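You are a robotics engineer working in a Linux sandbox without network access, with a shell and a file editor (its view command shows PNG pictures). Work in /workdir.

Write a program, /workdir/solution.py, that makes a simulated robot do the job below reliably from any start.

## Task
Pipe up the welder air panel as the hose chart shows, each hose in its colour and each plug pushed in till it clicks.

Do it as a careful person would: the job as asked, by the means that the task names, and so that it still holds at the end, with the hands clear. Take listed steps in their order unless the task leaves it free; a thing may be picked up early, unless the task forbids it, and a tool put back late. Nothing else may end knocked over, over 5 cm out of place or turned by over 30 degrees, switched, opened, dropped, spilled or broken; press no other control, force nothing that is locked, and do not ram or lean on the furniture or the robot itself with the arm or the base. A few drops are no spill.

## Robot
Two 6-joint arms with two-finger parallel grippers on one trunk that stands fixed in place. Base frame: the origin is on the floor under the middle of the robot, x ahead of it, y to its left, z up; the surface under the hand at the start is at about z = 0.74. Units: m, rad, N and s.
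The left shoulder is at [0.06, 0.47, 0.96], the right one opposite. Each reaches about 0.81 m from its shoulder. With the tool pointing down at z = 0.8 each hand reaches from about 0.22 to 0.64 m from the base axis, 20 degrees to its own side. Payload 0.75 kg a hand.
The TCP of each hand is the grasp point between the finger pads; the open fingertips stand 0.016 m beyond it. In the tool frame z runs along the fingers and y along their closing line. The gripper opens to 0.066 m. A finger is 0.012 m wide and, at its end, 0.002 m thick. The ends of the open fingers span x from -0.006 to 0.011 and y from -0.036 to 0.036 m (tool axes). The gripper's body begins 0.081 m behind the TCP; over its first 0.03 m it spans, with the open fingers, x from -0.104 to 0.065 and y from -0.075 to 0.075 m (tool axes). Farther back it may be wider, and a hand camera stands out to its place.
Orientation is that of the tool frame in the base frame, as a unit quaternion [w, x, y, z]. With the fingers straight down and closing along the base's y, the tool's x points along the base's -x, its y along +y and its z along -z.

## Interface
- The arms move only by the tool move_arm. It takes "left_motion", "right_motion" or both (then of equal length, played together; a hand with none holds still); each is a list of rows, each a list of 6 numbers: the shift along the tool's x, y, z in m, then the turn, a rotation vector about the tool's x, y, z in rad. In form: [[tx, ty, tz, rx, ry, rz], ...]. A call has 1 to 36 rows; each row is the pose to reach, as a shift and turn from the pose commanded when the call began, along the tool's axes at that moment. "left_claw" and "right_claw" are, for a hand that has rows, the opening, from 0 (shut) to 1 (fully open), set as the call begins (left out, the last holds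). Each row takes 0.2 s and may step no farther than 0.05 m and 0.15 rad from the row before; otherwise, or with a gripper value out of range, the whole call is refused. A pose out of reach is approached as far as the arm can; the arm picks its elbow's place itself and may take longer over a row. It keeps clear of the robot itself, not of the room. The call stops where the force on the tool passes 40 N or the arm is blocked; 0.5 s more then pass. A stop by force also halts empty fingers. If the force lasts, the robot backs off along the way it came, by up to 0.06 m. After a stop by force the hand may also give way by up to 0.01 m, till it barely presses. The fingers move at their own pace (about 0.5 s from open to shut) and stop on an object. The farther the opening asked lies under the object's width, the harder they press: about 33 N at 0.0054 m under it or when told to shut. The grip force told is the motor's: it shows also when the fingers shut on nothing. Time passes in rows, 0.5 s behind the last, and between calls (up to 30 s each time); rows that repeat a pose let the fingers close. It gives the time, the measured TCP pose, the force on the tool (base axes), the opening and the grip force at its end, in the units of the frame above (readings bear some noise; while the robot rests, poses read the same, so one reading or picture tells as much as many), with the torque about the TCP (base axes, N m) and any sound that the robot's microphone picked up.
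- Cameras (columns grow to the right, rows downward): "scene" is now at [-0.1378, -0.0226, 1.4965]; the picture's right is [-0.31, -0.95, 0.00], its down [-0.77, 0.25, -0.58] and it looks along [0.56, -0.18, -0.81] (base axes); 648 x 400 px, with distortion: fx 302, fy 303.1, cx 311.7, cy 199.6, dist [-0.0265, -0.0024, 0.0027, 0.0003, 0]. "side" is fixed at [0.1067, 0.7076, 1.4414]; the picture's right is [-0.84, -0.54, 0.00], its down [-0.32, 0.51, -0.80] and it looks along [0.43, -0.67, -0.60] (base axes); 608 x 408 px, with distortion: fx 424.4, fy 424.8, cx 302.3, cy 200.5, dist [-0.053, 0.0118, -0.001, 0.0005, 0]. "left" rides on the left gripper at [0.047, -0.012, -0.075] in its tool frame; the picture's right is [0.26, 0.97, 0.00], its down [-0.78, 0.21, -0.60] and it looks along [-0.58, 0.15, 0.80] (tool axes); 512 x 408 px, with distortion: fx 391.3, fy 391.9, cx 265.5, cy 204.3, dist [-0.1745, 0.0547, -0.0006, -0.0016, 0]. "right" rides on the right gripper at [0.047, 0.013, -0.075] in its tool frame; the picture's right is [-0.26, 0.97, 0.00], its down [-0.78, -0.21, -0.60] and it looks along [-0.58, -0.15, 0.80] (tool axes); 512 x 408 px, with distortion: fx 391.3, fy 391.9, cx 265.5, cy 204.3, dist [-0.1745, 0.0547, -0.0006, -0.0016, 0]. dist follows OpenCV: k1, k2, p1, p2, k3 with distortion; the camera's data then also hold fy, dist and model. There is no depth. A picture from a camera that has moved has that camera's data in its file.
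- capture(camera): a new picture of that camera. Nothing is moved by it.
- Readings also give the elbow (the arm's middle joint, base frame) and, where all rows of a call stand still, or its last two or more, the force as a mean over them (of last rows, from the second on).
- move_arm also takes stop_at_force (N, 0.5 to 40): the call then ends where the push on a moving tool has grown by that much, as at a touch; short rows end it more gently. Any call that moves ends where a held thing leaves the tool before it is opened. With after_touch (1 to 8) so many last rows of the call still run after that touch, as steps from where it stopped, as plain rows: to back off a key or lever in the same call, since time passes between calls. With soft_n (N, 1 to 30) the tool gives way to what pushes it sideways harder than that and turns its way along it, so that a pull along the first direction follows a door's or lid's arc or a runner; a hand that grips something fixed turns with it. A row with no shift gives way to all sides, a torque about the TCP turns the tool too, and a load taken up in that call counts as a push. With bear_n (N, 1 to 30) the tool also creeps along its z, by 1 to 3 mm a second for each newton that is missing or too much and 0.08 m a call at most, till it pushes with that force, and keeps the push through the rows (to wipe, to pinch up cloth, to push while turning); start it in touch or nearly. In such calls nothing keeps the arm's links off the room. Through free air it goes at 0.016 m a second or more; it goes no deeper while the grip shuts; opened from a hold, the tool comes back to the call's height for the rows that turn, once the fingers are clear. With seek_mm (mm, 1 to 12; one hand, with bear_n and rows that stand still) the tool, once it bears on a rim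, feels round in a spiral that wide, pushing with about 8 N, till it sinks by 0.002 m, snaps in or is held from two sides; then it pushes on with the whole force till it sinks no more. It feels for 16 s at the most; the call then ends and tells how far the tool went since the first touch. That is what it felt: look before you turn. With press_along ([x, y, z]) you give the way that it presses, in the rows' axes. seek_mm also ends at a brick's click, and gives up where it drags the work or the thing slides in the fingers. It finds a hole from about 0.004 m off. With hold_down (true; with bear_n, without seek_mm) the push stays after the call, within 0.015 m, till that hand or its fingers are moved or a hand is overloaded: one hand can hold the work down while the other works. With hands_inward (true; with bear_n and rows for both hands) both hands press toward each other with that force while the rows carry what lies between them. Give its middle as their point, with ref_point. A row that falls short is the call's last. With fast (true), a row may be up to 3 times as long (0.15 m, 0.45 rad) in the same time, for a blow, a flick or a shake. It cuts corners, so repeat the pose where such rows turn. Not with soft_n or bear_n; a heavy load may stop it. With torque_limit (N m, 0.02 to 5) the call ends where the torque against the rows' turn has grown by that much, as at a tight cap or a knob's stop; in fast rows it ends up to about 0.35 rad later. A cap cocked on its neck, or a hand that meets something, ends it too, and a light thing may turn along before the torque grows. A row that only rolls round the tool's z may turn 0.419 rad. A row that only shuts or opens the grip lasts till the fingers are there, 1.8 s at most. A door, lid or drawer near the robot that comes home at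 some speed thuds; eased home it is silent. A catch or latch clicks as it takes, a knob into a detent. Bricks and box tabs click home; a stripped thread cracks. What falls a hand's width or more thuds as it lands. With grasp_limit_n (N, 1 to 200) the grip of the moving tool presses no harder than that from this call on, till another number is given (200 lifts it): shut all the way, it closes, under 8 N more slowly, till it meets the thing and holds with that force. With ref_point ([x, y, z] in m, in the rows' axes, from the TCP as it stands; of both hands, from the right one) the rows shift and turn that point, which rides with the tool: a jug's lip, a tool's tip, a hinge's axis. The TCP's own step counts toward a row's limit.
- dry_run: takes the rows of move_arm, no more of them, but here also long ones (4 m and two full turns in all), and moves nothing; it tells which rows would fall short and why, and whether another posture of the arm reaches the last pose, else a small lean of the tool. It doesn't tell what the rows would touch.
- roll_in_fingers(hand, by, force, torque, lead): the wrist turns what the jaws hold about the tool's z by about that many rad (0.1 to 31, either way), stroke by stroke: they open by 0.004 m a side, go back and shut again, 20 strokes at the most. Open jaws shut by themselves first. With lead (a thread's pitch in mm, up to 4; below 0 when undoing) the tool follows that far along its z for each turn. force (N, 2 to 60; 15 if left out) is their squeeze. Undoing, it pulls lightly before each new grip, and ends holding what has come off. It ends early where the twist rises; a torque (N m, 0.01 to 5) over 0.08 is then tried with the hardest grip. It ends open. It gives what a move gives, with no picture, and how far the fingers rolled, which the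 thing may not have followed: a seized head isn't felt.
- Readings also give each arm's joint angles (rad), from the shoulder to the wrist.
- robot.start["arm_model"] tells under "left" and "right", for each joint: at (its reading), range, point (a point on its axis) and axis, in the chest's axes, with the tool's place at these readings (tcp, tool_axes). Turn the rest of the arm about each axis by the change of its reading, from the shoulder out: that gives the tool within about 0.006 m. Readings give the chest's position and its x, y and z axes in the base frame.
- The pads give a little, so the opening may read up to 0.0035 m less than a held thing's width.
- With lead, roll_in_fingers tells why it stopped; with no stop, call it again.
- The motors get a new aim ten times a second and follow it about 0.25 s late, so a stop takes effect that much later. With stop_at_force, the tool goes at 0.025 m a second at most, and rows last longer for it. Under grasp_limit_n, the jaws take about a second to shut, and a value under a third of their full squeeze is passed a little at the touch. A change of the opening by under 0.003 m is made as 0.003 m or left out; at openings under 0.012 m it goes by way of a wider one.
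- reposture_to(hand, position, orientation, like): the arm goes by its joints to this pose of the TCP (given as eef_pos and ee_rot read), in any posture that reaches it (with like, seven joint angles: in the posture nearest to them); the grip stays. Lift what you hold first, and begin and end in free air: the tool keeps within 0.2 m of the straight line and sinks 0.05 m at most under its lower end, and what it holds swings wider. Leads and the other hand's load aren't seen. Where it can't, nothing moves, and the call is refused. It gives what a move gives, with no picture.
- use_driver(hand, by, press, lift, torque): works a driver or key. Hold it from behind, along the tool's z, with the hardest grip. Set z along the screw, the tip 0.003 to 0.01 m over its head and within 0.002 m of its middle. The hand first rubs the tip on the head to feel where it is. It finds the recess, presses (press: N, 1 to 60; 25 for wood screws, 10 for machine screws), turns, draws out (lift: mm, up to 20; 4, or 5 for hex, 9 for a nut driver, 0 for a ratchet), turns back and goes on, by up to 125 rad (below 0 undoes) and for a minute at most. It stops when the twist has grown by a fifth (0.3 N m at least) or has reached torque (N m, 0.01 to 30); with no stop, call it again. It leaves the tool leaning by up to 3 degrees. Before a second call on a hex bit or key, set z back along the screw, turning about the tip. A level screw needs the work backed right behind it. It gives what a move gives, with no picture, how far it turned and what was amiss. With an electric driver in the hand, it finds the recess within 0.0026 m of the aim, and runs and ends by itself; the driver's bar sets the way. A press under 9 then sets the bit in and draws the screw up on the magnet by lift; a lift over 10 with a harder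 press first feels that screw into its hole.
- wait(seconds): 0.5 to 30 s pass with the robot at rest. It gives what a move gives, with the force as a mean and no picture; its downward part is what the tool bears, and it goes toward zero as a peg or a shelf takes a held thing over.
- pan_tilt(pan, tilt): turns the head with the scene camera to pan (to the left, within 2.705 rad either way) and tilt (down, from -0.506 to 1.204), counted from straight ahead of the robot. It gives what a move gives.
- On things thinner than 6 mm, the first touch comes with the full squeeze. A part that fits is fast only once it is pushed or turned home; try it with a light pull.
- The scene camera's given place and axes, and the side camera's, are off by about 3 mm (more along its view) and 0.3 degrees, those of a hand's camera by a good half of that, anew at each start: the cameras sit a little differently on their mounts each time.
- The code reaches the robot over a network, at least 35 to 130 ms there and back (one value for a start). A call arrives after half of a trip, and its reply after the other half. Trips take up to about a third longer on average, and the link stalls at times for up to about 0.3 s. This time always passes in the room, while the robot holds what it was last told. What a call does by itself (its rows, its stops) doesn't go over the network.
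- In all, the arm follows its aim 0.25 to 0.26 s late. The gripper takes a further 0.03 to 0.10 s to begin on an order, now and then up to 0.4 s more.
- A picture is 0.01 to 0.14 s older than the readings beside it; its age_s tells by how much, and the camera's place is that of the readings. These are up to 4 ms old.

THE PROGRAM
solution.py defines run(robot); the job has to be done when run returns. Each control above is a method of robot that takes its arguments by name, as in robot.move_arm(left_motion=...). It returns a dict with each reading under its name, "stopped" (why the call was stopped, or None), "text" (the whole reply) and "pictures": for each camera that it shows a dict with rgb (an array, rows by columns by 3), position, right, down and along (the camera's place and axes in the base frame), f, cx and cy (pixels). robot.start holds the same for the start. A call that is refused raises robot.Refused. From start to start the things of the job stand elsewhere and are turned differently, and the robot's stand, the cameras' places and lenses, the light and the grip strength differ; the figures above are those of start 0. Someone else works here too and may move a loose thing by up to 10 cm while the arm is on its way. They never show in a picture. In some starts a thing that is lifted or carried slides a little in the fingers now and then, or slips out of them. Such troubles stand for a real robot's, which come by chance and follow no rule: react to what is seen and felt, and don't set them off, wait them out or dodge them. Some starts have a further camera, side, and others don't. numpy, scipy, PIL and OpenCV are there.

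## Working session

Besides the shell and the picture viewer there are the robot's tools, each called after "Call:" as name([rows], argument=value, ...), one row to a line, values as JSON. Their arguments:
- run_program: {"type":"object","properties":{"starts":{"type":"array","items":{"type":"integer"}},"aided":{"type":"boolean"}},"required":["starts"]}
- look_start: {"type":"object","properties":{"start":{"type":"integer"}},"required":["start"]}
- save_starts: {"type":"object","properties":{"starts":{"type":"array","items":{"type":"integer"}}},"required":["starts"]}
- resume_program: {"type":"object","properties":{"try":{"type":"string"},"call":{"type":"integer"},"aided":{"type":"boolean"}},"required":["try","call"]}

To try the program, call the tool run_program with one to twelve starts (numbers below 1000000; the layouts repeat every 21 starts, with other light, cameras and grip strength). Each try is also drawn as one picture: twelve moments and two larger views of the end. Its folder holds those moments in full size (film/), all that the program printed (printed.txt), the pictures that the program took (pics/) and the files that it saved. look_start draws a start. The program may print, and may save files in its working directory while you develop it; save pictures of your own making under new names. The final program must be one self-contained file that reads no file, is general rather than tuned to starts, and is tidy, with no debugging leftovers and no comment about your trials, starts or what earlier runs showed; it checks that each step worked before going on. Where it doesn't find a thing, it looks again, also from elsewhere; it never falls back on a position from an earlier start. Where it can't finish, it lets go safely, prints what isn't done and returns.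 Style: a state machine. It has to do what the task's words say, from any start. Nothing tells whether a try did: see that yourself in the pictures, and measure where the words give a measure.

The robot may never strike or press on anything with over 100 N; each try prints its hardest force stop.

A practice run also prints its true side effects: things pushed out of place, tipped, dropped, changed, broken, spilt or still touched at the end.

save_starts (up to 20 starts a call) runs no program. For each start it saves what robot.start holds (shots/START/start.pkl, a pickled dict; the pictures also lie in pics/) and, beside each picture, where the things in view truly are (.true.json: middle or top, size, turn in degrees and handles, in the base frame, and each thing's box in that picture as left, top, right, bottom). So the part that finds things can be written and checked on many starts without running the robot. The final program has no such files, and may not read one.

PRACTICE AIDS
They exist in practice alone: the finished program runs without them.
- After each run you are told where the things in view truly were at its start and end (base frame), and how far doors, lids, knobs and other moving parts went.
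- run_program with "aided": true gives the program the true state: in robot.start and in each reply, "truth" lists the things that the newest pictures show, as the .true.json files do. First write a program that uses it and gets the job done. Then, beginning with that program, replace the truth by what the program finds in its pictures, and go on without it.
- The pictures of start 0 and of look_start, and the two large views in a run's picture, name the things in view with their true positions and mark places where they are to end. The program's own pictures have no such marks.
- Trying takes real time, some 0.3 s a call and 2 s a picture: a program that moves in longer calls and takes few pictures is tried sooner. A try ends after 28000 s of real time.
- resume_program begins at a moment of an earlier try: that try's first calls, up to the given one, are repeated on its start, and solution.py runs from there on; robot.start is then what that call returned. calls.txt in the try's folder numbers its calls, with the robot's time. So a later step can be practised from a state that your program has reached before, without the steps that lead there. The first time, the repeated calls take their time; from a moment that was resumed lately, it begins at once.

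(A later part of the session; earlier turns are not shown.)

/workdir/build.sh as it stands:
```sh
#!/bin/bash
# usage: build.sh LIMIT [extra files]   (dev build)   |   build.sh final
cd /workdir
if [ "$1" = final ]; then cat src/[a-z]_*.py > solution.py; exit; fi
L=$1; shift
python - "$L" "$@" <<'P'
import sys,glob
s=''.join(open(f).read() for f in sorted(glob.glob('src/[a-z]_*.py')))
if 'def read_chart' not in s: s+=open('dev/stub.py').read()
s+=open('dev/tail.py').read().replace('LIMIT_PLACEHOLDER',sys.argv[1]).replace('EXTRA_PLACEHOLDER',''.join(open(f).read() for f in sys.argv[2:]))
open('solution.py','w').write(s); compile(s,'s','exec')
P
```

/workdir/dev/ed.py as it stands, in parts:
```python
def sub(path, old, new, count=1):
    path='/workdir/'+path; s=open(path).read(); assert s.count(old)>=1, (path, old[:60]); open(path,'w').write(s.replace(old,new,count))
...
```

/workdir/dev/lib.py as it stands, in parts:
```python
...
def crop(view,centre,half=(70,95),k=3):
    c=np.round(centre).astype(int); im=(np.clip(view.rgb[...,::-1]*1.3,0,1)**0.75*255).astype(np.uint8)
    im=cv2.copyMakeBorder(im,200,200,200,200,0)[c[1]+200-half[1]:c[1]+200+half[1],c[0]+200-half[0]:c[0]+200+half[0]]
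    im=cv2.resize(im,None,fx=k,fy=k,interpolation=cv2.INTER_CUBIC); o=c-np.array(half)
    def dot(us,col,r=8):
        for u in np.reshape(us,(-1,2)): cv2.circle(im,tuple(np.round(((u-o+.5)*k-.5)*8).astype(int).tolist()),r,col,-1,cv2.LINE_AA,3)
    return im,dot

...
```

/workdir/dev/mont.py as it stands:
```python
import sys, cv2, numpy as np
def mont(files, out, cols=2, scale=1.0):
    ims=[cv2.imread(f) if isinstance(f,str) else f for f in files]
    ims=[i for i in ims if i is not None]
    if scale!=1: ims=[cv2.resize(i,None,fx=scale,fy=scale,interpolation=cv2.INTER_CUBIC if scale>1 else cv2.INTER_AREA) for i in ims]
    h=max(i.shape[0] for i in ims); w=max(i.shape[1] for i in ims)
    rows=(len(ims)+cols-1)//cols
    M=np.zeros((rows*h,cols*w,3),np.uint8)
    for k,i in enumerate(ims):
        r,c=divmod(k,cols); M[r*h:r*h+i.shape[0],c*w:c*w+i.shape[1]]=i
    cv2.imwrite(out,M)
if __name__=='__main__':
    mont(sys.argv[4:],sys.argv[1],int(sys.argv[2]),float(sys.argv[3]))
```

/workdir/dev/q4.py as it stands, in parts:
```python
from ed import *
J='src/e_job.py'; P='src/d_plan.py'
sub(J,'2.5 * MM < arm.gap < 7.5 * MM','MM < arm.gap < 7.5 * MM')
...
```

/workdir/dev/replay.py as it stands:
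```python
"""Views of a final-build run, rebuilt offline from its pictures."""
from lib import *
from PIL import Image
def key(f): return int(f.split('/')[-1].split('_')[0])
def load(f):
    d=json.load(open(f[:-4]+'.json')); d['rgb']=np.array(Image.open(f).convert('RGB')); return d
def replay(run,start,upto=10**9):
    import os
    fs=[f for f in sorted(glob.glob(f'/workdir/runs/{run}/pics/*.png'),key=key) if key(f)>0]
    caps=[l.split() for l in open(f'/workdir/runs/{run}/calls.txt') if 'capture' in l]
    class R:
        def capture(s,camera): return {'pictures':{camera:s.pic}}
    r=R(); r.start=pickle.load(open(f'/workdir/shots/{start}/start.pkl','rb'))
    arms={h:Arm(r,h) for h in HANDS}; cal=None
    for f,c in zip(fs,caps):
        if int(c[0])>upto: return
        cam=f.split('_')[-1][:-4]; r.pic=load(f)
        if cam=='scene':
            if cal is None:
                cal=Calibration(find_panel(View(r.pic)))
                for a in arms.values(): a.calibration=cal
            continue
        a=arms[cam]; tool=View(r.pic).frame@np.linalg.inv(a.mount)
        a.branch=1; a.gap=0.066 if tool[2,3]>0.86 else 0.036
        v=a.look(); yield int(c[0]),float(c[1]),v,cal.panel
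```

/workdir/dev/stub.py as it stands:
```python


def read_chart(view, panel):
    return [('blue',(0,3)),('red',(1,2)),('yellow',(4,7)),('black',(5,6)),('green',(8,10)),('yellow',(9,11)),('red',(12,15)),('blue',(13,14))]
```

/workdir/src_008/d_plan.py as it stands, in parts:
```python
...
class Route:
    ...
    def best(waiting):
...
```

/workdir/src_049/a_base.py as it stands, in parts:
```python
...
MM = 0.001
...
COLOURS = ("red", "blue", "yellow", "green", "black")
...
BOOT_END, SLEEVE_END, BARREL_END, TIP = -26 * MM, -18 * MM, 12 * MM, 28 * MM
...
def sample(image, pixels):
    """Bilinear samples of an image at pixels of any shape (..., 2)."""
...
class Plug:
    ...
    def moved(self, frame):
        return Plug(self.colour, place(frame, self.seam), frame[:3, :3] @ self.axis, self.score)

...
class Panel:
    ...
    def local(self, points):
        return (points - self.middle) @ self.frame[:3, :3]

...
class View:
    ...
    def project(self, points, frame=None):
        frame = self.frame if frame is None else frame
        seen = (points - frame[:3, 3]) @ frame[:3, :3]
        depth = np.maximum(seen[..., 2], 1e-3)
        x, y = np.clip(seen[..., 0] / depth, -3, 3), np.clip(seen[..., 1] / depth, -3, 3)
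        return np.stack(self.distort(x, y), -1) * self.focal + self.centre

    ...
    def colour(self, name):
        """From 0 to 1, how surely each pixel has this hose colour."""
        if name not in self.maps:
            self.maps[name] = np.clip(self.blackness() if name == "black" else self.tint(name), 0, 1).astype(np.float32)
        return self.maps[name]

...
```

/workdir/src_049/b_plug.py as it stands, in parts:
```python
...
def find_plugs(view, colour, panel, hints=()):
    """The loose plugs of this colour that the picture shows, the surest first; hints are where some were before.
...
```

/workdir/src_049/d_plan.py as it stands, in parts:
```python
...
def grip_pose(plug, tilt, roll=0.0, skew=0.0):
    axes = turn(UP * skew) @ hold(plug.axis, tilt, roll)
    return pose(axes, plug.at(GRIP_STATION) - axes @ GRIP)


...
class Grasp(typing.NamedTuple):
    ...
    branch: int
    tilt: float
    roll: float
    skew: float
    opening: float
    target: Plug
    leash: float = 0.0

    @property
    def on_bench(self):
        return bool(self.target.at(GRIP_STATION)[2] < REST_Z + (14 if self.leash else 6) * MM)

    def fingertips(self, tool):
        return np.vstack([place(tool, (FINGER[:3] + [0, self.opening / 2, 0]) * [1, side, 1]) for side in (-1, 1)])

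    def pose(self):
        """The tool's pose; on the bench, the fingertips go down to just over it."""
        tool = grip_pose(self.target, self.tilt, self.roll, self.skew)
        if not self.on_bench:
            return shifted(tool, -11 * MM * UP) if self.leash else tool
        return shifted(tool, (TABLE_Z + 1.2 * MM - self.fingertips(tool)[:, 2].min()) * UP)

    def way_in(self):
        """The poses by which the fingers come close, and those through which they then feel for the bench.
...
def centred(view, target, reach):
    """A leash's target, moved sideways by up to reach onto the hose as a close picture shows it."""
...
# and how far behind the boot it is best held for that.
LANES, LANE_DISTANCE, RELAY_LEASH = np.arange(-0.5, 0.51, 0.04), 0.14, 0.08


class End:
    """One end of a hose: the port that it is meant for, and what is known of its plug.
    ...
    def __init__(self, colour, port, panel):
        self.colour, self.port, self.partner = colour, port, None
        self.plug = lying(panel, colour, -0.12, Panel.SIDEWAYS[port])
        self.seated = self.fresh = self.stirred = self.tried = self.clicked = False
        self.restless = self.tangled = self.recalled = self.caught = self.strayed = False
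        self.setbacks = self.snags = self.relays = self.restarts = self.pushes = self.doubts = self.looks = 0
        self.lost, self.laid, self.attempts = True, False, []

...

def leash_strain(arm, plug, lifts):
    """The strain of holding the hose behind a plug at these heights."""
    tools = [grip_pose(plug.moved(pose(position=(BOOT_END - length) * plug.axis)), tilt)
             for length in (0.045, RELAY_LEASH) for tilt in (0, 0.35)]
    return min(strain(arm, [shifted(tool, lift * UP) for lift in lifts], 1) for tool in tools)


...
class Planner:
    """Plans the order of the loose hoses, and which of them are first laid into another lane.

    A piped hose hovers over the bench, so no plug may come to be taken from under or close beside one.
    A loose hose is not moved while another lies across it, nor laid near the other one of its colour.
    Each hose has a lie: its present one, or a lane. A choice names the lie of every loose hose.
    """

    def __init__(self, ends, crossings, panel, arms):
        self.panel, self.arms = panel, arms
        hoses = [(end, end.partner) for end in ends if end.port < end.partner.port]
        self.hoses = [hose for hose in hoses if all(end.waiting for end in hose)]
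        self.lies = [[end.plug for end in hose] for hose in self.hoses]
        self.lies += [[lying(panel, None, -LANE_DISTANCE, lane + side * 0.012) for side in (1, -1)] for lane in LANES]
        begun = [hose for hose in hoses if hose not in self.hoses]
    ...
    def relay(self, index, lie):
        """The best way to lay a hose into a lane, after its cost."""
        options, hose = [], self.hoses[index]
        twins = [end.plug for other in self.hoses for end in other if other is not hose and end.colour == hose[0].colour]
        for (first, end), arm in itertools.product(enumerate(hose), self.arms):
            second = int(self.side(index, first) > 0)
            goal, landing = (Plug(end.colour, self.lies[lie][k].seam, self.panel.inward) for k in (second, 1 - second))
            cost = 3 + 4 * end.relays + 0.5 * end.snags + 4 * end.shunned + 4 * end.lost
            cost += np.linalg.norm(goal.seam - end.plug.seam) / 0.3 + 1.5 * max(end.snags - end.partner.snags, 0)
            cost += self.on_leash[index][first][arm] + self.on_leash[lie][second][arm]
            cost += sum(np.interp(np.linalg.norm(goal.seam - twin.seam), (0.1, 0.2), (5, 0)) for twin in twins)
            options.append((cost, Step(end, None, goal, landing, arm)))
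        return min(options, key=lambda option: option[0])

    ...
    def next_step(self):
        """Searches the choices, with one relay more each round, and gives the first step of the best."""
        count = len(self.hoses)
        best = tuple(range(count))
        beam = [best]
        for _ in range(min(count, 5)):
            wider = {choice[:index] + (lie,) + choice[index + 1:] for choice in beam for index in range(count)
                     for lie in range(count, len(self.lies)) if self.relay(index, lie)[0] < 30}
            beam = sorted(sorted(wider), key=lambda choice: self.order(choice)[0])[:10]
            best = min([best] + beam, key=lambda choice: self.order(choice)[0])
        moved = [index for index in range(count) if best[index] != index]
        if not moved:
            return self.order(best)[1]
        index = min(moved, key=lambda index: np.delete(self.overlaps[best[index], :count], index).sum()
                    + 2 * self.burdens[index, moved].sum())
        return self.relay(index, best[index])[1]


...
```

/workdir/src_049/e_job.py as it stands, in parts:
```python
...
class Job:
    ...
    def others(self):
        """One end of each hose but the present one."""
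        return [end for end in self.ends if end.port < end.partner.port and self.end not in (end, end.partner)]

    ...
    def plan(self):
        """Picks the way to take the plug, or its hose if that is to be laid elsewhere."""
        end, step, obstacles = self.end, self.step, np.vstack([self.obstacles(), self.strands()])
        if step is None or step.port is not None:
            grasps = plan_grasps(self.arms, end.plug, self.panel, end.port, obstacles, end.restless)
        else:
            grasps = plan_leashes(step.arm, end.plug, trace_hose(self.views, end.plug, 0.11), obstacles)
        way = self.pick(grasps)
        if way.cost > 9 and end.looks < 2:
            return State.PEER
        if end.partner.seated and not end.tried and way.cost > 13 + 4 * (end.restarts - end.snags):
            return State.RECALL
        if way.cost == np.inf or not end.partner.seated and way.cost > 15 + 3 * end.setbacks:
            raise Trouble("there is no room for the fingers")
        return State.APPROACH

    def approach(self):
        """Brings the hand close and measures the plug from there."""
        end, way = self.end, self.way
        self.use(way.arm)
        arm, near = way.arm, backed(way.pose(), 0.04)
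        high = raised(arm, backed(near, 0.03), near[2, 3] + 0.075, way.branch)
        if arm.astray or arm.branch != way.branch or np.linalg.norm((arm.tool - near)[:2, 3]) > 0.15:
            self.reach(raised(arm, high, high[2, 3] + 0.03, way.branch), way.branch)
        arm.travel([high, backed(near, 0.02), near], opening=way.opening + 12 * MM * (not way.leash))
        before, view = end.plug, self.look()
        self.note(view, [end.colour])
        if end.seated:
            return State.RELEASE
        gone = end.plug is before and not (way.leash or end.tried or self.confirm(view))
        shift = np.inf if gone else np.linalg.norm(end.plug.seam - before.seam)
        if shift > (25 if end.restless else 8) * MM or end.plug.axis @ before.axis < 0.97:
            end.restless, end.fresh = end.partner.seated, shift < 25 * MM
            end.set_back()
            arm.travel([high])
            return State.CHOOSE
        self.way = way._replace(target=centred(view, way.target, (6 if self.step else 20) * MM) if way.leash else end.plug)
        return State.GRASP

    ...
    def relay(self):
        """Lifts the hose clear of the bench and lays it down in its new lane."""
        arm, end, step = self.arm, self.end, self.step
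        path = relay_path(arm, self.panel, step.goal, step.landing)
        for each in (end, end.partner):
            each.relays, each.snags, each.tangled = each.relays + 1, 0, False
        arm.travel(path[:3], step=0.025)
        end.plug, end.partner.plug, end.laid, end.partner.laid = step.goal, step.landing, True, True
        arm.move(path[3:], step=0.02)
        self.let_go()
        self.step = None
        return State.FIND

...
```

```bash
cd /workdir/dev; cat > x209.py <<'P'
from lib import *
import replay as RP
for c,t,v,panel in RP.replay('049_start209',209,140):
    if c<36: continue
    ps=find_plugs(v,'red',panel,[])
    print(c,t,[(p.seam.round(3).tolist(),round(float(np.degrees(np.arctan2(p.axis[1],p.axis[0])))),round(float(p.score),2)) for p in ps if p.score>0.45])
    if c==72:
        ys=np.arange(0.1,0.3,0.004); pts=np.array([[x,-0.12,0.74] for x in ys]); print(np.c_[ys,sample(v.rgb[...,0],v.project(pts))][:30].T.round(3))
P
time python x209.py; cd ..; python - <<'P'
from PIL import Image, ImageDraw
import glob
runs=['022_start104','028_start125','037_start146','038_start167','041_start188','049_start209']
S=Image.new('RGB',(1280,200*len(runs)))
for r,run in enumerate(runs):
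    fs=sorted(glob.glob(f'/workdir/runs/{run}/film/*.png'))[1:5]
    for k,f in enumerate(fs):
        im=Image.open(f).convert('RGB'); w,h=im.size
        im=im.crop((w*0.2,h*0.35,w*0.85,h*0.95)).resize((320,200),Image.LANCZOS); ImageDraw.Draw(im).text((3,3),run+' '+f.split('/')[-1],fill=(255,0,255)); S.paste(im,(320*k,200*r))
S.save('/workdir/pics/b.png')
P
```

```text
37 75.2 []
39 81.9 [([0.405, -0.223, 0.748], 13, 0.98), ([0.4, -0.18, 0.748], 12, 0.96)]
41 89.3 []
43 95.5 []
58 115.8 []
60 121.3 [([0.282, -0.245, 0.748], 4, 0.77)]
62 124.2 [([0.279, -0.232, 0.748], 14, 0.83)]
64 130.1 [([0.27, -0.213, 0.749], 30, 0.79)]
66 133.2 []
68 138.3 [([0.252, -0.196, 0.748], 39, 0.7)]
72 145.9 [([0.275, -0.25, 0.748], -2, 0.97)]
[[0.1   0.104 0.108 0.112 0.116 0.12  0.124 0.128 0.132 0.136 0.14  0.144 0.148 0.152 0.156 0.16  0.164 0.168 0.172 0.176 0.18  0.184 0.188 0.192 0.196 0.2   0.204
  0.208 0.212 0.216]
 [0.187 0.191 0.196 0.196 0.192 0.192 0.19  0.188 0.191 0.192 0.192 0.192 0.196 0.192 0.193 0.196 0.198 0.198 0.192 0.19  0.19  0.188 0.188 0.19  0.19  0.193 0.229
  0.701 0.71  0.714]]
74 151.4 []
76 156.6 []
90 178.5 []
93 187.4 [([0.373, 0.312, 0.747], 26, 0.99), ([0.389, 0.267, 0.747], 26, 0.97)]
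95 192.0 []
108 212.2 []
110 217.6 [([0.389, 0.267, 0.747], 26, 1.0), ([0.372, 0.313, 0.747], 25, 0.98)]
112 223.1 [([0.396, 0.269, 0.746], 25, 0.97), ([0.377, 0.315, 0.746], 27, 0.83)]
120 232.5 []
124 235.6 []
139 250.4 [([0.413, 0.347, 0.746], 69, 0.95)]
real	0m8.436s
user	0m8.324s
sys	0m0.220s
```

View /workdir/pics/b.png

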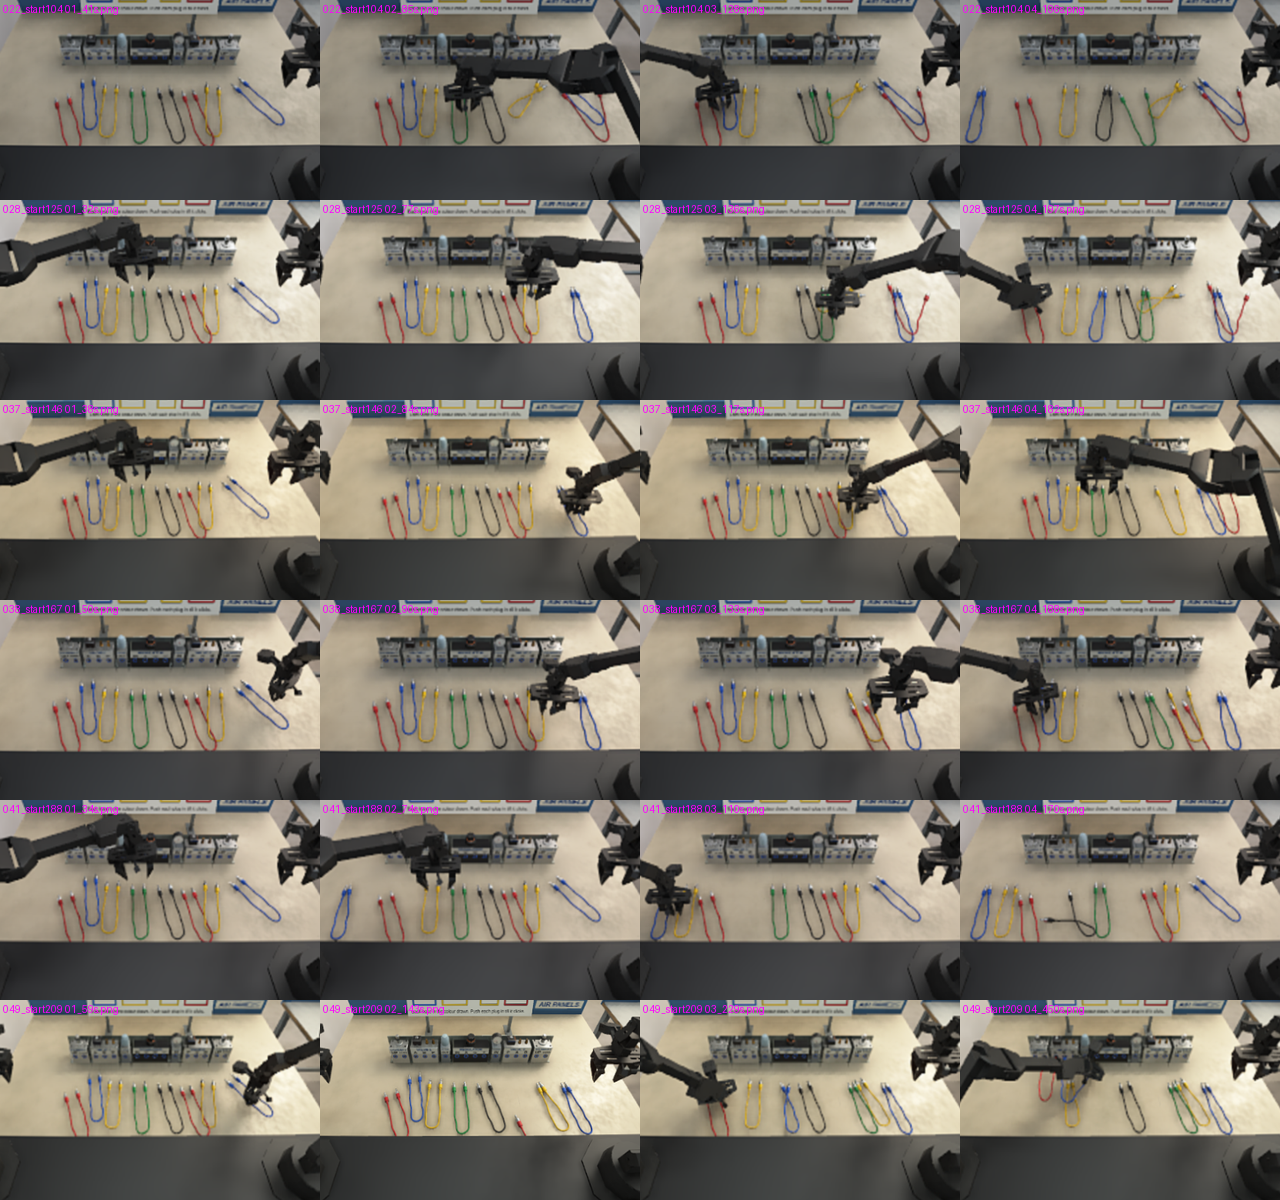

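```bash
cd /workdir/dev; python - <<'P'
from ed import sub
sub('src/d_plan.py','''LANES, LANE_DISTANCE, RELAY_LEASH = np.arange(-0.5, 0.51, 0.04), 0.14, 0.08
''','''LANES, LANE_DISTANCE, RELAY_LEASH = np.arange(-0.5, 0.51, 0.04), 0.14, 0.08
# How far from the panel a plug lies when it is near the bench's front edge.
BRINK_DISTANCE = 0.245
''')
sub('src/d_plan.py','''        self.colour, self.port, self.partner = colour, port, None
''','''        self.colour, self.port, self.partner, self.brink = colour, port, None, panel.middle[0] - BRINK_DISTANCE
''')
sub('src/d_plan.py','''    @property
    def waiting(self):
''','''    @property
    def sliding(self):
        """Whether its hose may slide off the bench's front edge, and haste has not yet proved vain."""
        return bool(self.plug.seam[0] < self.brink) and not self.lost and self.snags < 8

    @property
    def waiting(self):
''')
sub('src/d_plan.py','''    tools = [grip_pose(plug.moved(pose(position=(BOOT_END - length) * plug.axis)), tilt)
             for length in (0.045, RELAY_LEASH) for tilt in (0, 0.35)]
''','''    tools = [grip_pose(plug.moved(pose(position=(BOOT_END - length) * plug.axis)), tilt)
             for length in lengths for tilt in (0, 0.35)]
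''')
sub('src/d_plan.py','''def leash_strain(arm, plug, lifts):
    """The strain of holding the hose behind a plug at these heights."""''','''def leash_strain(arm, plug, lifts, lengths=(0.045, RELAY_LEASH)):
    """The strain of holding the hose at the best of these lengths behind a plug's boot, at these heights."""''')
sub('src/d_plan.py','''            cost += self.on_leash[index][first][arm] + self.on_leash[lie][second][arm]
''','''            cost += leash_strain(arm, end.plug, (0, 0.04), [BOOT_END]) - 20 if end.sliding else self.on_leash[index][first][arm]
            cost += self.on_leash[lie][second][arm]
''')
sub('src/d_plan.py','''        index = min(moved, key=lambda index: np.delete(self.overlaps[best[index], :count], index).sum()
                    + 2 * self.burdens[index, moved].sum())
''','''        index = min(moved, key=lambda index: np.delete(self.overlaps[best[index], :count], index).sum()
                    + 2 * self.burdens[index, moved].sum() - 20 * any(end.sliding for end in self.hoses[index]))
''')
sub('src/d_plan.py','''    A loose hose is not moved while another lies across it, nor laid near the other one of its colour.
''','''    A loose hose is not moved while another lies across it, nor laid near the other one of its colour.
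    One that may slide off the bench is laid anew before all others.
''')
sub('src/e_job.py','''way.cost > 15 + 3 * end.setbacks:''','''way.cost > 15 + 3 * end.setbacks + 15 * end.sliding:''')
sub('src/e_job.py','''            end.restless, end.fresh = end.partner.seated, shift < 25 * MM
''','''            end.restless, end.fresh = end.partner.seated or end.sliding, shift < 25 * MM
''')
sub('src/e_job.py','''        self.way = way._replace(target=centred(view, way.target, (6 if self.step else 20) * MM) if way.leash else end.plug)
''','''        reach = (6 if self.step and not end.restless else 20) * MM
        self.way = way._replace(target=centred(view, way.target, reach) if way.leash else end.plug)
''')
sub('src/e_job.py','''            each.relays, each.snags, each.tangled = each.relays + 1, 0, False
''','''            each.relays, each.snags, each.tangled, each.restless = each.relays + 1, 0, False, False
''')
P
cat tail.py | head -70; cat t.sh
```

```text
# ---- development recorder ----
import pickle as _pk, time as _tm, traceback as _tb
_inner_run = run
_LIMIT = LIMIT_PLACEHOLDER
_REC = None
def _n(v, k=1000, d=1): return '[' + ' '.join('%.*f' % (d, k * x) for x in np.ravel(v)) + ']'
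def _show(p): return '%s %s yaw %.0f pitch %.0f s %.2f' % (p.colour, _n(p.seam), np.degrees(np.arctan2(p.axis[1], p.axis[0])), np.degrees(np.arcsin(p.axis[2])), p.score)
class _Rec:
    def __init__(s, robot):
        s._r = robot; s.start = robot.start; s.Refused = robot.Refused; s.log = []; s.clock = 0; s.views = {}; s.truth = []; s.job = None; s.f = None
        s._add('start', {}, robot.start)
    def _add(s, name, kw, r):
        d = {k: v for k, v in r.items() if k != 'pictures'}
        d['pictures'] = {c: {k: (v if k != 'rgb' else cv2.imencode('.png', v)[1].tobytes()) for k, v in p.items()} for c, p in r.get('pictures', {}).items()}
        s.log.append((name, kw, d)); s.clock = r.get('clock', s.clock)
        if name == 'capture': s.truth = [t for t in r.get('truth', []) if 'plug' in t['name']]
    def __getattr__(s, name):
        f = getattr(s._r, name)
        def g(**kw):
            r = f(**kw); s._add(name, kw, r)
            ex = [l for l in r['text'].split(chr(10)) if not l.startswith(('clock', 'left_', 'right_', 'chest', 'head', 'taken', 'stops so far')) and 'allow a turn' not in l]
            if ex or name != 'move_arm' and kw.get('camera') not in HANDS: print('    #%d' % (len(s.log) - 1), name, kw.get('camera', ''), ' | '.join(ex))
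            return r
        return g
def _true(p):
    T = [t for t in _REC.truth if np.linalg.norm(np.array(t['centre']) - p.seam) < 0.02]
    if not T: return ''
    t = min(T, key=lambda t: np.linalg.norm(np.array(t['centre']) - p.seam)); a = heading(np.radians(t['yaw'] + 90), np.radians(90 - t['tilt']))
    return ' TRUE d%s yaw %.0f pitch %.0f' % (_n(p.seam - np.array(t['centre']) + 0.001 * a), (t['yaw'] + 270) % 360 - 180, 90 - t['tilt'])
def _wrap(cls, name, after=None, before=None):
    f = getattr(cls, name)
    def g(self, *a, **k):
        if before:
            r = before(self, *a, **k)
            if r is not None: return r
        r = f(self, *a, **k)
        if after: after(self, r, *a, **k)
        return r
    setattr(cls, name, g)
def _state(name):
    def b(j):
        _REC.job = j
        if name == 'choose' and (_LIMIT < 16 and sum(e.seated for e in j.ends) >= _LIMIT or _REC.clock - _REC.log[0][2]['clock'] > 85 * _LIMIT + 60): return State.FINISH
        p = j.way
        print('%s %s t=%.0f #%d' % (name.upper(), '%s%d' % (j.end.colour, j.end.port) if name != 'choose' and j.end else '', _REC.clock, len(_REC.log) - 1), ('%s b%d tilt %.2f roll %.2f skew %.1f open %.0f cost %.1f at %s%s' % (p.arm.hand[0], p.branch, p.tilt, p.roll, p.skew, p.opening * 1000, p.cost, _loc(p.target if p.leash and j.step is None else j.end.plug), (' leash %.0f' % (p.leash * 1000) if p.leash else '') + (' RECALLED' if j.end.recalled else '') + ('' if j.step is None else ' land %s over %d' % (_loc(j.step.landing), j.step.port is not None and (j.step.landing.seam - j.step.goal.seam)[1] * (j.end.partner.port - j.end.port) > 0)))) if name == 'grasp' else 'roll %.2f' % j.roll if name == 'align' else '')
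    _wrap(Job, name, before=b)
def _loc(p): return '%s/%.0f/%.0f s%.2f' % (_n(_REC.job.panel.local(p.seam) + [0, 0, PORT_HEIGHT], d=0), np.degrees(np.arctan2(p.axis[1], p.axis[0])), np.degrees(np.arcsin(p.axis[2])), p.score)
for _s in State:
    if _s is not State.DONE: _state(_s.name.lower())
def _moved(a, r, goals, **k):
    g = goals[-1]
    print('    move', a.hand[0], _n(g[:3, 3], d=0), 'err', _n((a.tool - g)[:3, 3]), 'F', _n(a.force, 1, 0), 'gap %.1f' % (a.gap * 1000), 'q', _n(a.joints, 1, 2))
_wrap(Arm, 'move', _moved)
def _gave(a, r, force, point): _REC.f = np.linalg.norm(force)
_wrap(Arm, 'give', _gave)
def _slid(a, r, goal, lead, pulse=False):
    if a.held is None: return print('    feel err', _n((a.tool - goal)[:3, 3]), 'z %.1f' % (1000 * a.tool[2, 3]), 'F', _n(a.force, 1, 0))
    print('    push tip', _n(_REC.job.tip_error()), 'F', _n(a.force, 1), 'gap %.1f' % (a.gap * 1000), 'f %s' % ('%.0f' % _REC.f if _REC.f is not None else '-')); _REC.f = None
_wrap(Arm, 'slide', _slid)
def _looked(a, v, hidden=()):
    j = _REC.job; i = len(_REC.log) - 1
    _REC.views[i] = dict(frame=v.frame, tool=v.tool, gap=a.gap, hand=a.hand, panel=a.calibration.state[:4].copy(), state=a.calibration.state.copy(), held=a.held and (a.held.colour, a.held.seam, a.held.axis, a.held.score), seated=[(e.colour, e.port) for e in j.ends if e.seated], end=j.end and (j.end.colour, j.end.port))
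    print('  #%d look rings %s' % (i, [int(r) for r in v.rings]), '' if a.held is None else 'held %s pitch %.1f yaw %.1f s %.2f tip %s%s' % (_n(a.held.at(GRIP_STATION) - GRIP), np.degrees(np.arctan2(a.held.axis[2], -a.held.axis[0]) - j.way.tilt), np.degrees(a.held.axis[1]), a.held.score, _n(j.tip_error()), _true(a.held.moved(v.tool))))
_wrap(Arm, 'look', _looked)
def _noted(j, r, view, colours=None):
    for e in j.ends:
        if e.__dict__.pop('_new', 0): print('      %s%d' % ('*' if e is j.end else ' ', e.port), e.colour, _loc(e.plug), 'SEATED' if e.seated else '', _true(e.plug))
_wrap(Job, 'note', _noted)
#!/bin/bash
python tr.py "$@" | sed 's/\]o0/]/; s/ \[[0-9]* [a-z]* [-0-9.]* s[0-9.]*\]//g' | cut -c1-150
```

```bash
cd /workdir/dev; cat > x209.py <<'P'
from lib import *
import replay as RP
for c,t,v,panel in RP.replay('049_start209',209,60):
    for col in COLOURS:
        ps=[p for p in find_plugs(v,col,panel,[]) if p.score>0.7]
        if ps: print(c,col,[((panel.local(p.seam)[:2]*1000).round().tolist(),round(float(np.degrees(np.arctan2(p.axis[1],p.axis[0]))))) for p in ps])
print(panel.middle)
P
python x209.py
```

```text
6 blue [([-91.0, -386.0], 36), ([-118.0, -346.0], 37)]
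6 yellow [([-127.0, -270.0], -11), ([-118.0, -224.0], -14)]
8 red [([-154.0, -130.0], 12), ([-148.0, -173.0], 13)]
8 yellow [([-127.0, -272.0], -10), ([-116.0, -226.0], -11)]
8 black [([-140.0, -33.0], 11)]
10 red [([-148.0, -173.0], 12), ([-154.0, -130.0], 12)]
10 yellow [([-127.0, -272.0], -11)]
10 green [([-132.0, 28.0], 4), ([-135.0, 76.0], 4)]
10 black [([-140.0, -34.0], 12), ([-131.0, -81.0], 12)]
13 red [([-181.0, 364.0], 25), ([-164.0, 319.0], 26)]
13 blue [([-95.0, 278.0], 13)]
13 yellow [([-120.0, 185.0], -1)]
15 red [([-165.0, 317.0], 26), ([-181.0, 362.0], 24)]
15 blue [([-84.0, 233.0], 10), ([-96.0, 277.0], 14)]
15 yellow [([-120.0, 136.0], 0), ([-120.0, 184.0], 0)]
15 green [([-133.0, 28.0], 3), ([-136.0, 77.0], 5)]
17 red [([-154.0, -130.0], 13)]
17 yellow [([-120.0, 136.0], 1)]
17 green [([-136.0, 76.0], 5), ([-132.0, 28.0], 5)]
17 black [([-140.0, -34.0], 13)]
20 blue [([-117.0, -347.0], 37), ([-89.0, -386.0], 37)]
22 blue [([-117.0, -347.0], 36)]
37 blue [([-137.0, -423.0], 13), ([-140.0, -402.0], 2)]
39 red [([-148.0, -173.0], 13), ([-154.0, -130.0], 12)]
39 yellow [([-127.0, -272.0], -10), ([-116.0, -226.0], -11)]
41 yellow [([-127.0, -272.0], -11), ([-116.0, -226.0], -11)]
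43 yellow [([-126.0, -272.0], -11)]
58 blue [([-140.0, -402.0], 2)]
58 yellow [([-141.0, -294.0], 9), ([-134.0, -312.0], 21)]
60 red [([-272.0, -196.0], 4)]
[ 0.5537 -0.0497  0.79  ]
```

```bash
cd /workdir/dev; python mkres2.py 049_start209 209 58 right "[]" "put(0,-96,277,14); put(3,-84,233,10); put(1,-181,362,24); put(2,-165,317,26); put(4,-120,184); put(7,-120,136); put(5,-140,-34,12); put(6,-131,-81,12); put(8,-135,76,4); put(10,-132,28,4)
put(9,-141,-294,9); put(11,-134,-312,21); put(12,-154,-130,12); put(15,-148,-173,13); put(13,-140,-402,2); put(14,-137,-423,13)
for p in (9,11,13,14): E[p].relays=1
return State.CHOOSE" && cd .. && ./build.sh 3 dev/xr.py && awk 'length>130{print FILENAME": "FNR": "length}' src/*.py
```

```text
[ 0.5538 -0.0497 -0.0003  0.79    0.0078 -0.0027 -0.0055 -0.037   0.0046  0.0388 -0.0001  0.0003  0.0002 -0.0005  0.0006  0.     -0.0002 -0.0005 -0.0008 -0.0005 -0.0004
 -0.0001 -0.0109  0.0012  0.0009  0.0277 -0.0269 -0.0378  0.0001  0.      0.     -0.      0.0001 -0.0001 -0.0003  0.0001  0.0004 -0.0004  0.0001 -0.0001]
```

Call:
resume_program(try="049_start209", call=58)

```text
start 209: the program ran to its end; ended at 407 s after 188 calls; force stops 4, the hardest at 40 N; side effects: none; picture: runs/051_start209/film.png
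truly, at the start (base frame, m): blue air hose middle [0.352, 0.183, 0.744]; blue hose plug middle [0.455, 0.227, 0.748], turned -77.0 degrees; blue hose plug middle [0.467, 0.183, 0.748], turned -81.0 degrees; red air hose middle [0.277, 0.243, 0.744]; red hose plug middle [0.369, 0.312, 0.748], turned -64.0 degrees; red hose plug middle [0.386, 0.267, 0.748], turned -64.0 degrees; yellow air hose middle [0.321, 0.11, 0.744]; yellow hose plug middle [0.431, 0.134, 0.748], turned -91.0 degrees; yellow hose plug middle [0.431, 0.086, 0.748], turned -91.0 degrees; black air hose middle [0.306, -0.129, 0.744]; black hose plug middle [0.41, -0.084, 0.748], turned -79.0 degrees; black hose plug middle [0.42, -0.131, 0.748], turned -79.0 degrees; green air hose middle [0.306, -0.005, 0.744]; green hose plug middle [0.415, 0.026, 0.748], turned -86.0 degrees; green hose plug middle [0.418, -0.022, 0.748], turned -86.0 degrees; yellow air hose middle [0.321, -0.277, 0.746]
truly, at the end (base frame, m): blue air hose middle [0.403, 0.124, 0.764]; blue hose plug middle [0.539, 0.163, 0.79], turned -91.0 degrees; blue hose plug middle [0.431, -0.017, 0.748], turned -156.0 degrees; red air hose middle [0.429, 0.231, 0.775]; red hose plug middle [0.539, 0.259, 0.79], turned -90.0 degrees; red hose plug middle [0.539, 0.205, 0.79], turned -90.0 degrees; yellow air hose middle [0.321, 0.11, 0.744]; yellow hose plug middle [0.431, 0.134, 0.748], turned -91.0 degrees; yellow hose plug middle [0.431, 0.086, 0.748], turned -91.0 degrees; black air hose middle [0.306, -0.129, 0.744]; black hose plug middle [0.41, -0.084, 0.748], turned -79.0 degrees; black hose plug middle [0.419, -0.131, 0.748], turned -79.0 degrees; green air hose middle [0.302, -0.261, 0.744]; green hose plug middle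 [0.41, -0.239, 0.748], turned -90.0 degrees; green hose plug middle [0.413, -0.263, 0.748], turned -80.0 degrees; yellow air hose middle [0.315, -0.395, 0.746]
NOT seated 3 setbacks 3 clock 407 real 346
```

```bash
cd /workdir; sed -n 1,110p runs/051_start209/trace.txt | grep -v "^    move\|feel err" | cut -c1-170
```

```text
CHOOSE  t=116 #0 
FIND red15 t=116 #0 
    #1 reposture_to  
  #3 look rings [9, 10, 11, 12, 13, 14, 15] 
       6 black [-131 -81 8]/10/2 s0.62  
  #5 look rings [5, 6, 7, 8, 9, 10, 11] 
       5 black [-140 -33 8]/11/1 s0.96  
       6 black [-131 -81 8]/11/1 s0.93  
       10 green [-132 29 8]/4/-0 s0.93  
       9 yellow [-141 -294 8]/10/1 s0.86  
       11 yellow [-134 -313 8]/17/-0 s0.72  
      *15 red [-272 -202 8]/-1/2 s0.86  
CHOOSE  t=124 #5 
PLAN red15 t=124 #5 
APPROACH red15 t=124 #5 
  #7 look rings [] 
      *15 red [-271 -203 8]/-2/1 s0.92  
GRASP red15 t=131 #7 r b1 tilt 0.00 roll 0.00 skew 0.0 open 27 cost 16.0 at [-271 -203 8]/-2/1 s0.92 land [-140 -488 8]/-0/0 s0.00 over 0
grasp, red plug for port 16: the fingers were held up
RECOVER red15 t=134 #10 
    grip gap 31.0 force 0.0
CHOOSE  t=137 #12 
FIND red15 t=137 #12 
  #14 look rings [] 
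       6 black [-130 -80 8]/12/2 s0.91  
       9 yellow [-140 -294 8]/10/2 s0.89  
       11 yellow [-134 -312 9]/22/4 s0.85  
      *15 red [-273 -188 8]/10/2 s0.94  
CHOOSE  t=141 #14 
PLAN red15 t=141 #14 
APPROACH red15 t=141 #14 
  #16 look rings [] 
      *15 red [-272 -188 8]/10/3 s0.96  
GRASP red15 t=147 #16 r b1 tilt 0.00 roll 0.00 skew 0.0 open 27 cost 3.6 at [-272 -188 8]/10/3 s0.96 leash 37 land [-140 -488 8]/-0/0 s0.00 over 0
    #23 move_arm  right hand out of reach, approached as far as the arm can: row 1 (row 1: the arm would meet the robot's body; short by 0.003 m and 0.0 rad)
    grip gap 4.6 force 33.0
RELAY red15 t=154 #24 
    grip gap 23.8 force 0.1
FIND red15 t=167 #28 
  #30 look rings [] 
      *15 red [-139 -520 8]/-21/1 s1.01  
       14 blue [-137 -422 8]/13/1 s0.92  
CHOOSE  t=168 #30 
FIND red12 t=168 #30 
  #32 look rings [15] 
       15 red [-138 -521 8]/-21/1 s1.01  
       13 blue [-140 -402 8]/2/1 s0.87  
       14 blue [-137 -423 8]/13/2 s1.01  
      strays 3 from [-198 -508] to [-170 -498]
  #34 look rings [11, 12, 13, 14, 15] 
       9 yellow [-144 -280 8]/18/3 s0.96  
       11 yellow [-123 -325 8]/23/0 s0.91  
      *12 red [-149 -319 8]/40/-1 s0.94  
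       13 blue [-140 -402 8]/2/1 s0.99  
       14 blue [-137 -423 8]/13/1 s0.99  
CHOOSE  t=174 #34 
      BURDENS ['yellow9 under red12 1', 'blue13 under red12 1']
PLAN red12 t=174 #34 
plan, red plug for port 13: there is no room for the fingers
RECOVER red12 t=174 #34 
CHOOSE  t=174 #34 
      BURDENS ['yellow9 under red12 1', 'blue13 under red12 1']
FIND red12 t=174 #34 
  #36 look rings [14, 15] 
       9 yellow [-144 -281 8]/20/0 s0.99  
       11 yellow [-123 -327 8]/19/1 s0.79  
      *12 red [-149 -319 8]/41/-3 s0.92  
       15 red [-138 -521 8]/-20/0 s0.66  
       13 blue [-140 -402 8]/2/1 s0.96  
       14 blue [-137 -423 8]/14/2 s0.88  
CHOOSE  t=185 #36 
      BURDENS ['yellow9 under red12 1', 'blue13 under red12 2']
PLAN red12 t=185 #36 
plan, red plug for port 13: there is no room for the fingers
RECOVER red12 t=185 #36 
CHOOSE  t=185 #36 
      BURDENS ['yellow9 under red12 1', 'blue13 under red12 2']
PLAN red15 t=185 #36 
APPROACH red15 t=185 #36 
  #39 look rings [] 
      *15 red [-138 -520 8]/-20/1 s0.90  
GRASP red15 t=197 #39 r b1 tilt 0.00 roll 0.00 skew 0.0 open 27 cost 0.1 at [-138 -520 8]/-20/1 s0.90 leash 91 land [-140 -488 8]/-0/0 s0.00 over 0
```

View /workdir/runs/051_start209/film.png

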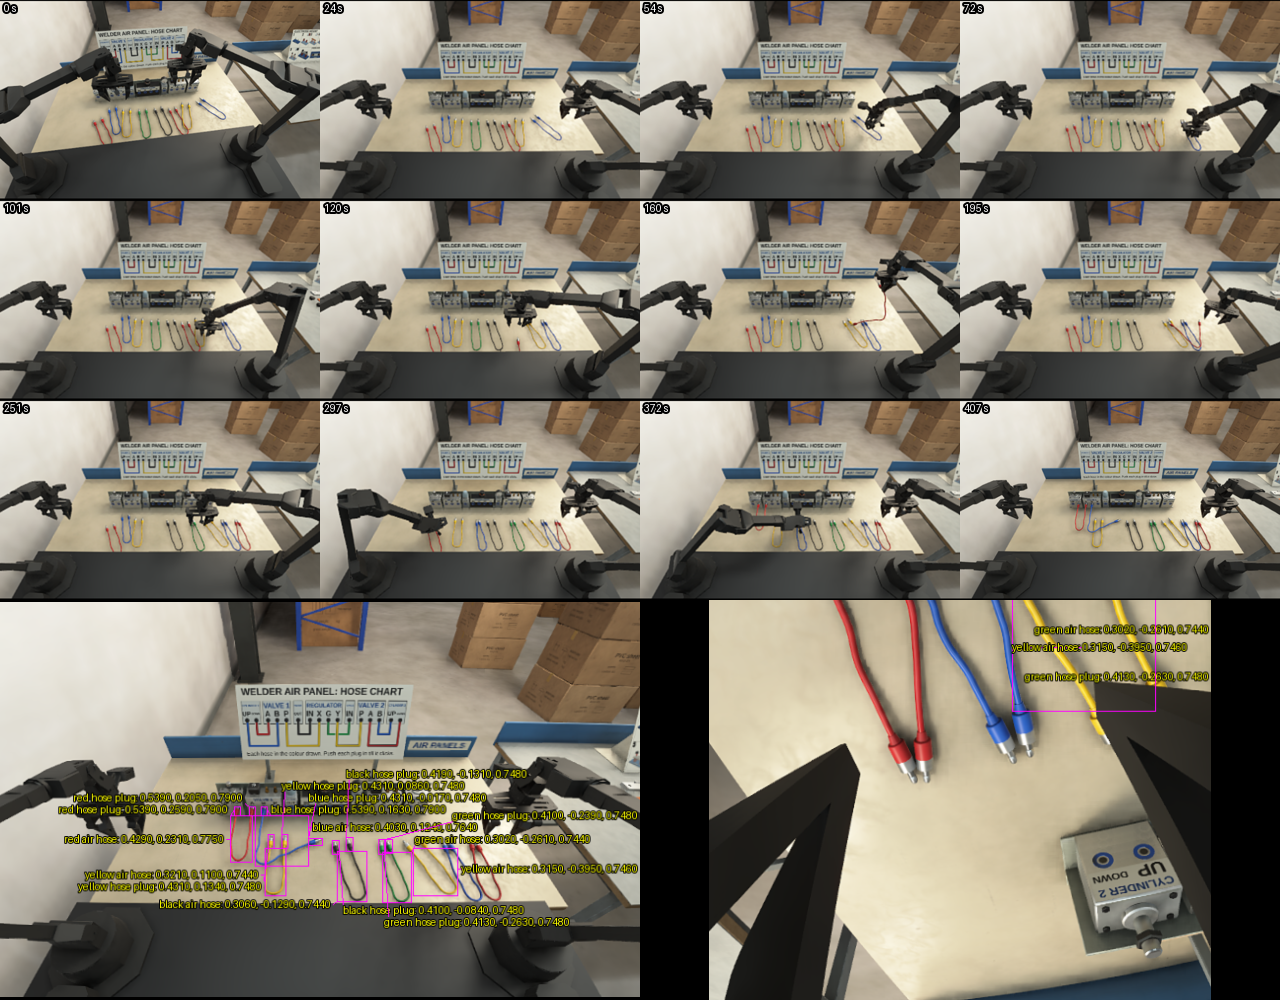

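```bash
cd /workdir; grep -n "GRASP red15 t=131" -A9 runs/051_start209/trace.txt | cut -c1-170; grep -n "GRASP red15 t=147" -A14 runs/051_start209/trace.txt | cut -c1-170; diff -r src_049 src
```

```text
21:GRASP red15 t=131 #7 r b1 tilt 0.00 roll 0.00 skew 0.0 open 27 cost 16.0 at [-271 -203 8]/-2/1 s0.92 land [-140 -488 8]/-0/0 s0.00 over 0
22-    move r [277 -253 773] err [0.4 0.2 1.7] F [-0 1 4] gap 27.1 q [0.81 0.30 2.28 -0.06 0.58 0.89]
23-    feel err [1.4 2.4 4.1] z 770.5 F [-3 1 16]
24-grasp, red plug for port 16: the fingers were held up
25-RECOVER red15 t=134 #10 
26-    grip gap 31.0 force 0.0
27-    move r [277 -252 880] err [-0.8 0.2 -1.2] F [1 0 -7] gap 31.0 q [0.81 0.01 2.20 -0.05 0.94 0.88]
28-CHOOSE  t=137 #12 
29-FIND red15 t=137 #12 
30-    move r [244 -232 926] err [0.8 0.5 -0.2] F [-6 -4 -1] gap 66.0 q [0.77 0.12 1.94 0.21 1.44 0.61]
42:GRASP red15 t=147 #16 r b1 tilt 0.00 roll 0.00 skew 0.0 open 27 cost 3.6 at [-272 -188 8]/10/3 s0.96 leash 37 land [-140 -488 8]/-0/0 s0.00 over 0
43-    move r [239 -245 773] err [0.7 0.7 2.8] F [1 2 4] gap 27.1 q [0.91 0.26 2.35 -0.03 0.55 0.77]
44-    feel err [-1.4 -1.3 -0.8] z 765.4 F [-0 0 4]
45-    feel err [-1.2 -3.5 -2.0] z 760.2 F [-2 -5 4]
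46-    feel err [-0.4 -0.3 -0.8] z 758.9 F [-2 -4 4]
47-    feel err [-0.0 0.5 0.7] z 758.4 F [-4 -5 5]
48-    feel err [0.1 0.7 1.7] z 757.4 F [-4 -4 7]
49-    #23 move_arm  right hand out of reach, approached as far as the arm can: row 1 (row 1: the arm would meet the robot's body; short by 0.003 m and 0.0 rad)
50-    feel err [0.3 0.8 3.2] z 757.4 F [-3 -2 4]
51-    grip gap 4.6 force 33.0
52-RELAY red15 t=154 #24 
53-    move r [442 -482 1024] err [-2.1 0.4 1.7] F [-9 1 -4] gap 4.6 q [-0.02 0.07 1.60 -0.03 1.50 0.01]
54-    move r [372 -562 759] err [1.5 -0.2 6.1] F [2 -0 4] gap 4.6 q [-0.28 0.37 2.20 -0.02 0.59 -0.25]
55-    grip gap 23.8 force 0.1
56-    move r [373 -562 880] err [-1.1 0.3 0.6] F [1 0 -6] gap 23.8 q [-0.28 0.07 2.12 -0.02 0.97 -0.26]
diff -r src_049/d_plan.py src/d_plan.py
276a277,278
> # How far from the panel a plug lies when it is near the bench's front edge.
> BRINK_DISTANCE = 0.245
292c294
<         self.colour, self.port, self.partner = colour, port, None
---
>         self.colour, self.port, self.partner, self.brink = colour, port, None, panel.middle[0] - BRINK_DISTANCE
342a345,349
>     def sliding(self):
>         """Whether its hose may slide off the bench's front edge, and haste has not yet proved vain."""
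>         return bool(self.plug.seam[0] < self.brink) and not self.lost and self.snags < 8
> 
>     @property
405,406c412,413
< def leash_strain(arm, plug, lifts):
<     """The strain of holding the hose behind a plug at these heights."""
---
> def leash_strain(arm, plug, lifts, lengths=(0.045, RELAY_LEASH)):
>     """The strain of holding the hose at the best of these lengths behind a plug's boot, at these heights."""
408c415
<              for length in (0.045, RELAY_LEASH) for tilt in (0, 0.35)]
---
>              for length in lengths for tilt in (0, 0.35)]
421a429
>     One that may slide off the bench is laid anew before all others.
508c516,517
<             cost += self.on_leash[index][first][arm] + self.on_leash[lie][second][arm]
---
>             cost += leash_strain(arm, end.plug, (0, 0.04), [BOOT_END]) - 20 if end.sliding else self.on_leash[index][first][arm]
>             cost += self.on_leash[lie][second][arm]
550c559
<                     + 2 * self.burdens[index, moved].sum())
---
>                     + 2 * self.burdens[index, moved].sum() - 20 * any(end.sliding for end in self.hoses[index]))
diff -r src_049/e_job.py src/e_job.py
386c386
<         if way.cost == np.inf or not end.partner.seated and way.cost > 15 + 3 * end.setbacks:
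---
>         if way.cost == np.inf or not end.partner.seated and way.cost > 15 + 3 * end.setbacks + 15 * end.sliding:
406c406
<             end.restless, end.fresh = end.partner.seated, shift < 25 * MM
---
>             end.restless, end.fresh = end.partner.seated or end.sliding, shift < 25 * MM
410c410,411
<         self.way = way._replace(target=centred(view, way.target, (6 if self.step else 20) * MM) if way.leash else end.plug)
---
>         reach = (6 if self.step and not end.restless else 20) * MM
>         self.way = way._replace(target=centred(view, way.target, reach) if way.leash else end.plug)
542c543
<             each.relays, each.snags, each.tangled = each.relays + 1, 0, False
---
>             each.relays, each.snags, each.tangled, each.restless = each.relays + 1, 0, False, False
```

```bash
cd /workdir; cp -r src src_052; ./build.sh final; python -m py_compile solution.py && echo ok; awk 'length>130{print FILENAME": "FNR": "length}' solution.py; grep -c "_REC\|_ST=" solution.py; cp solution.py solution_052.py
```

```text
ok
0
```

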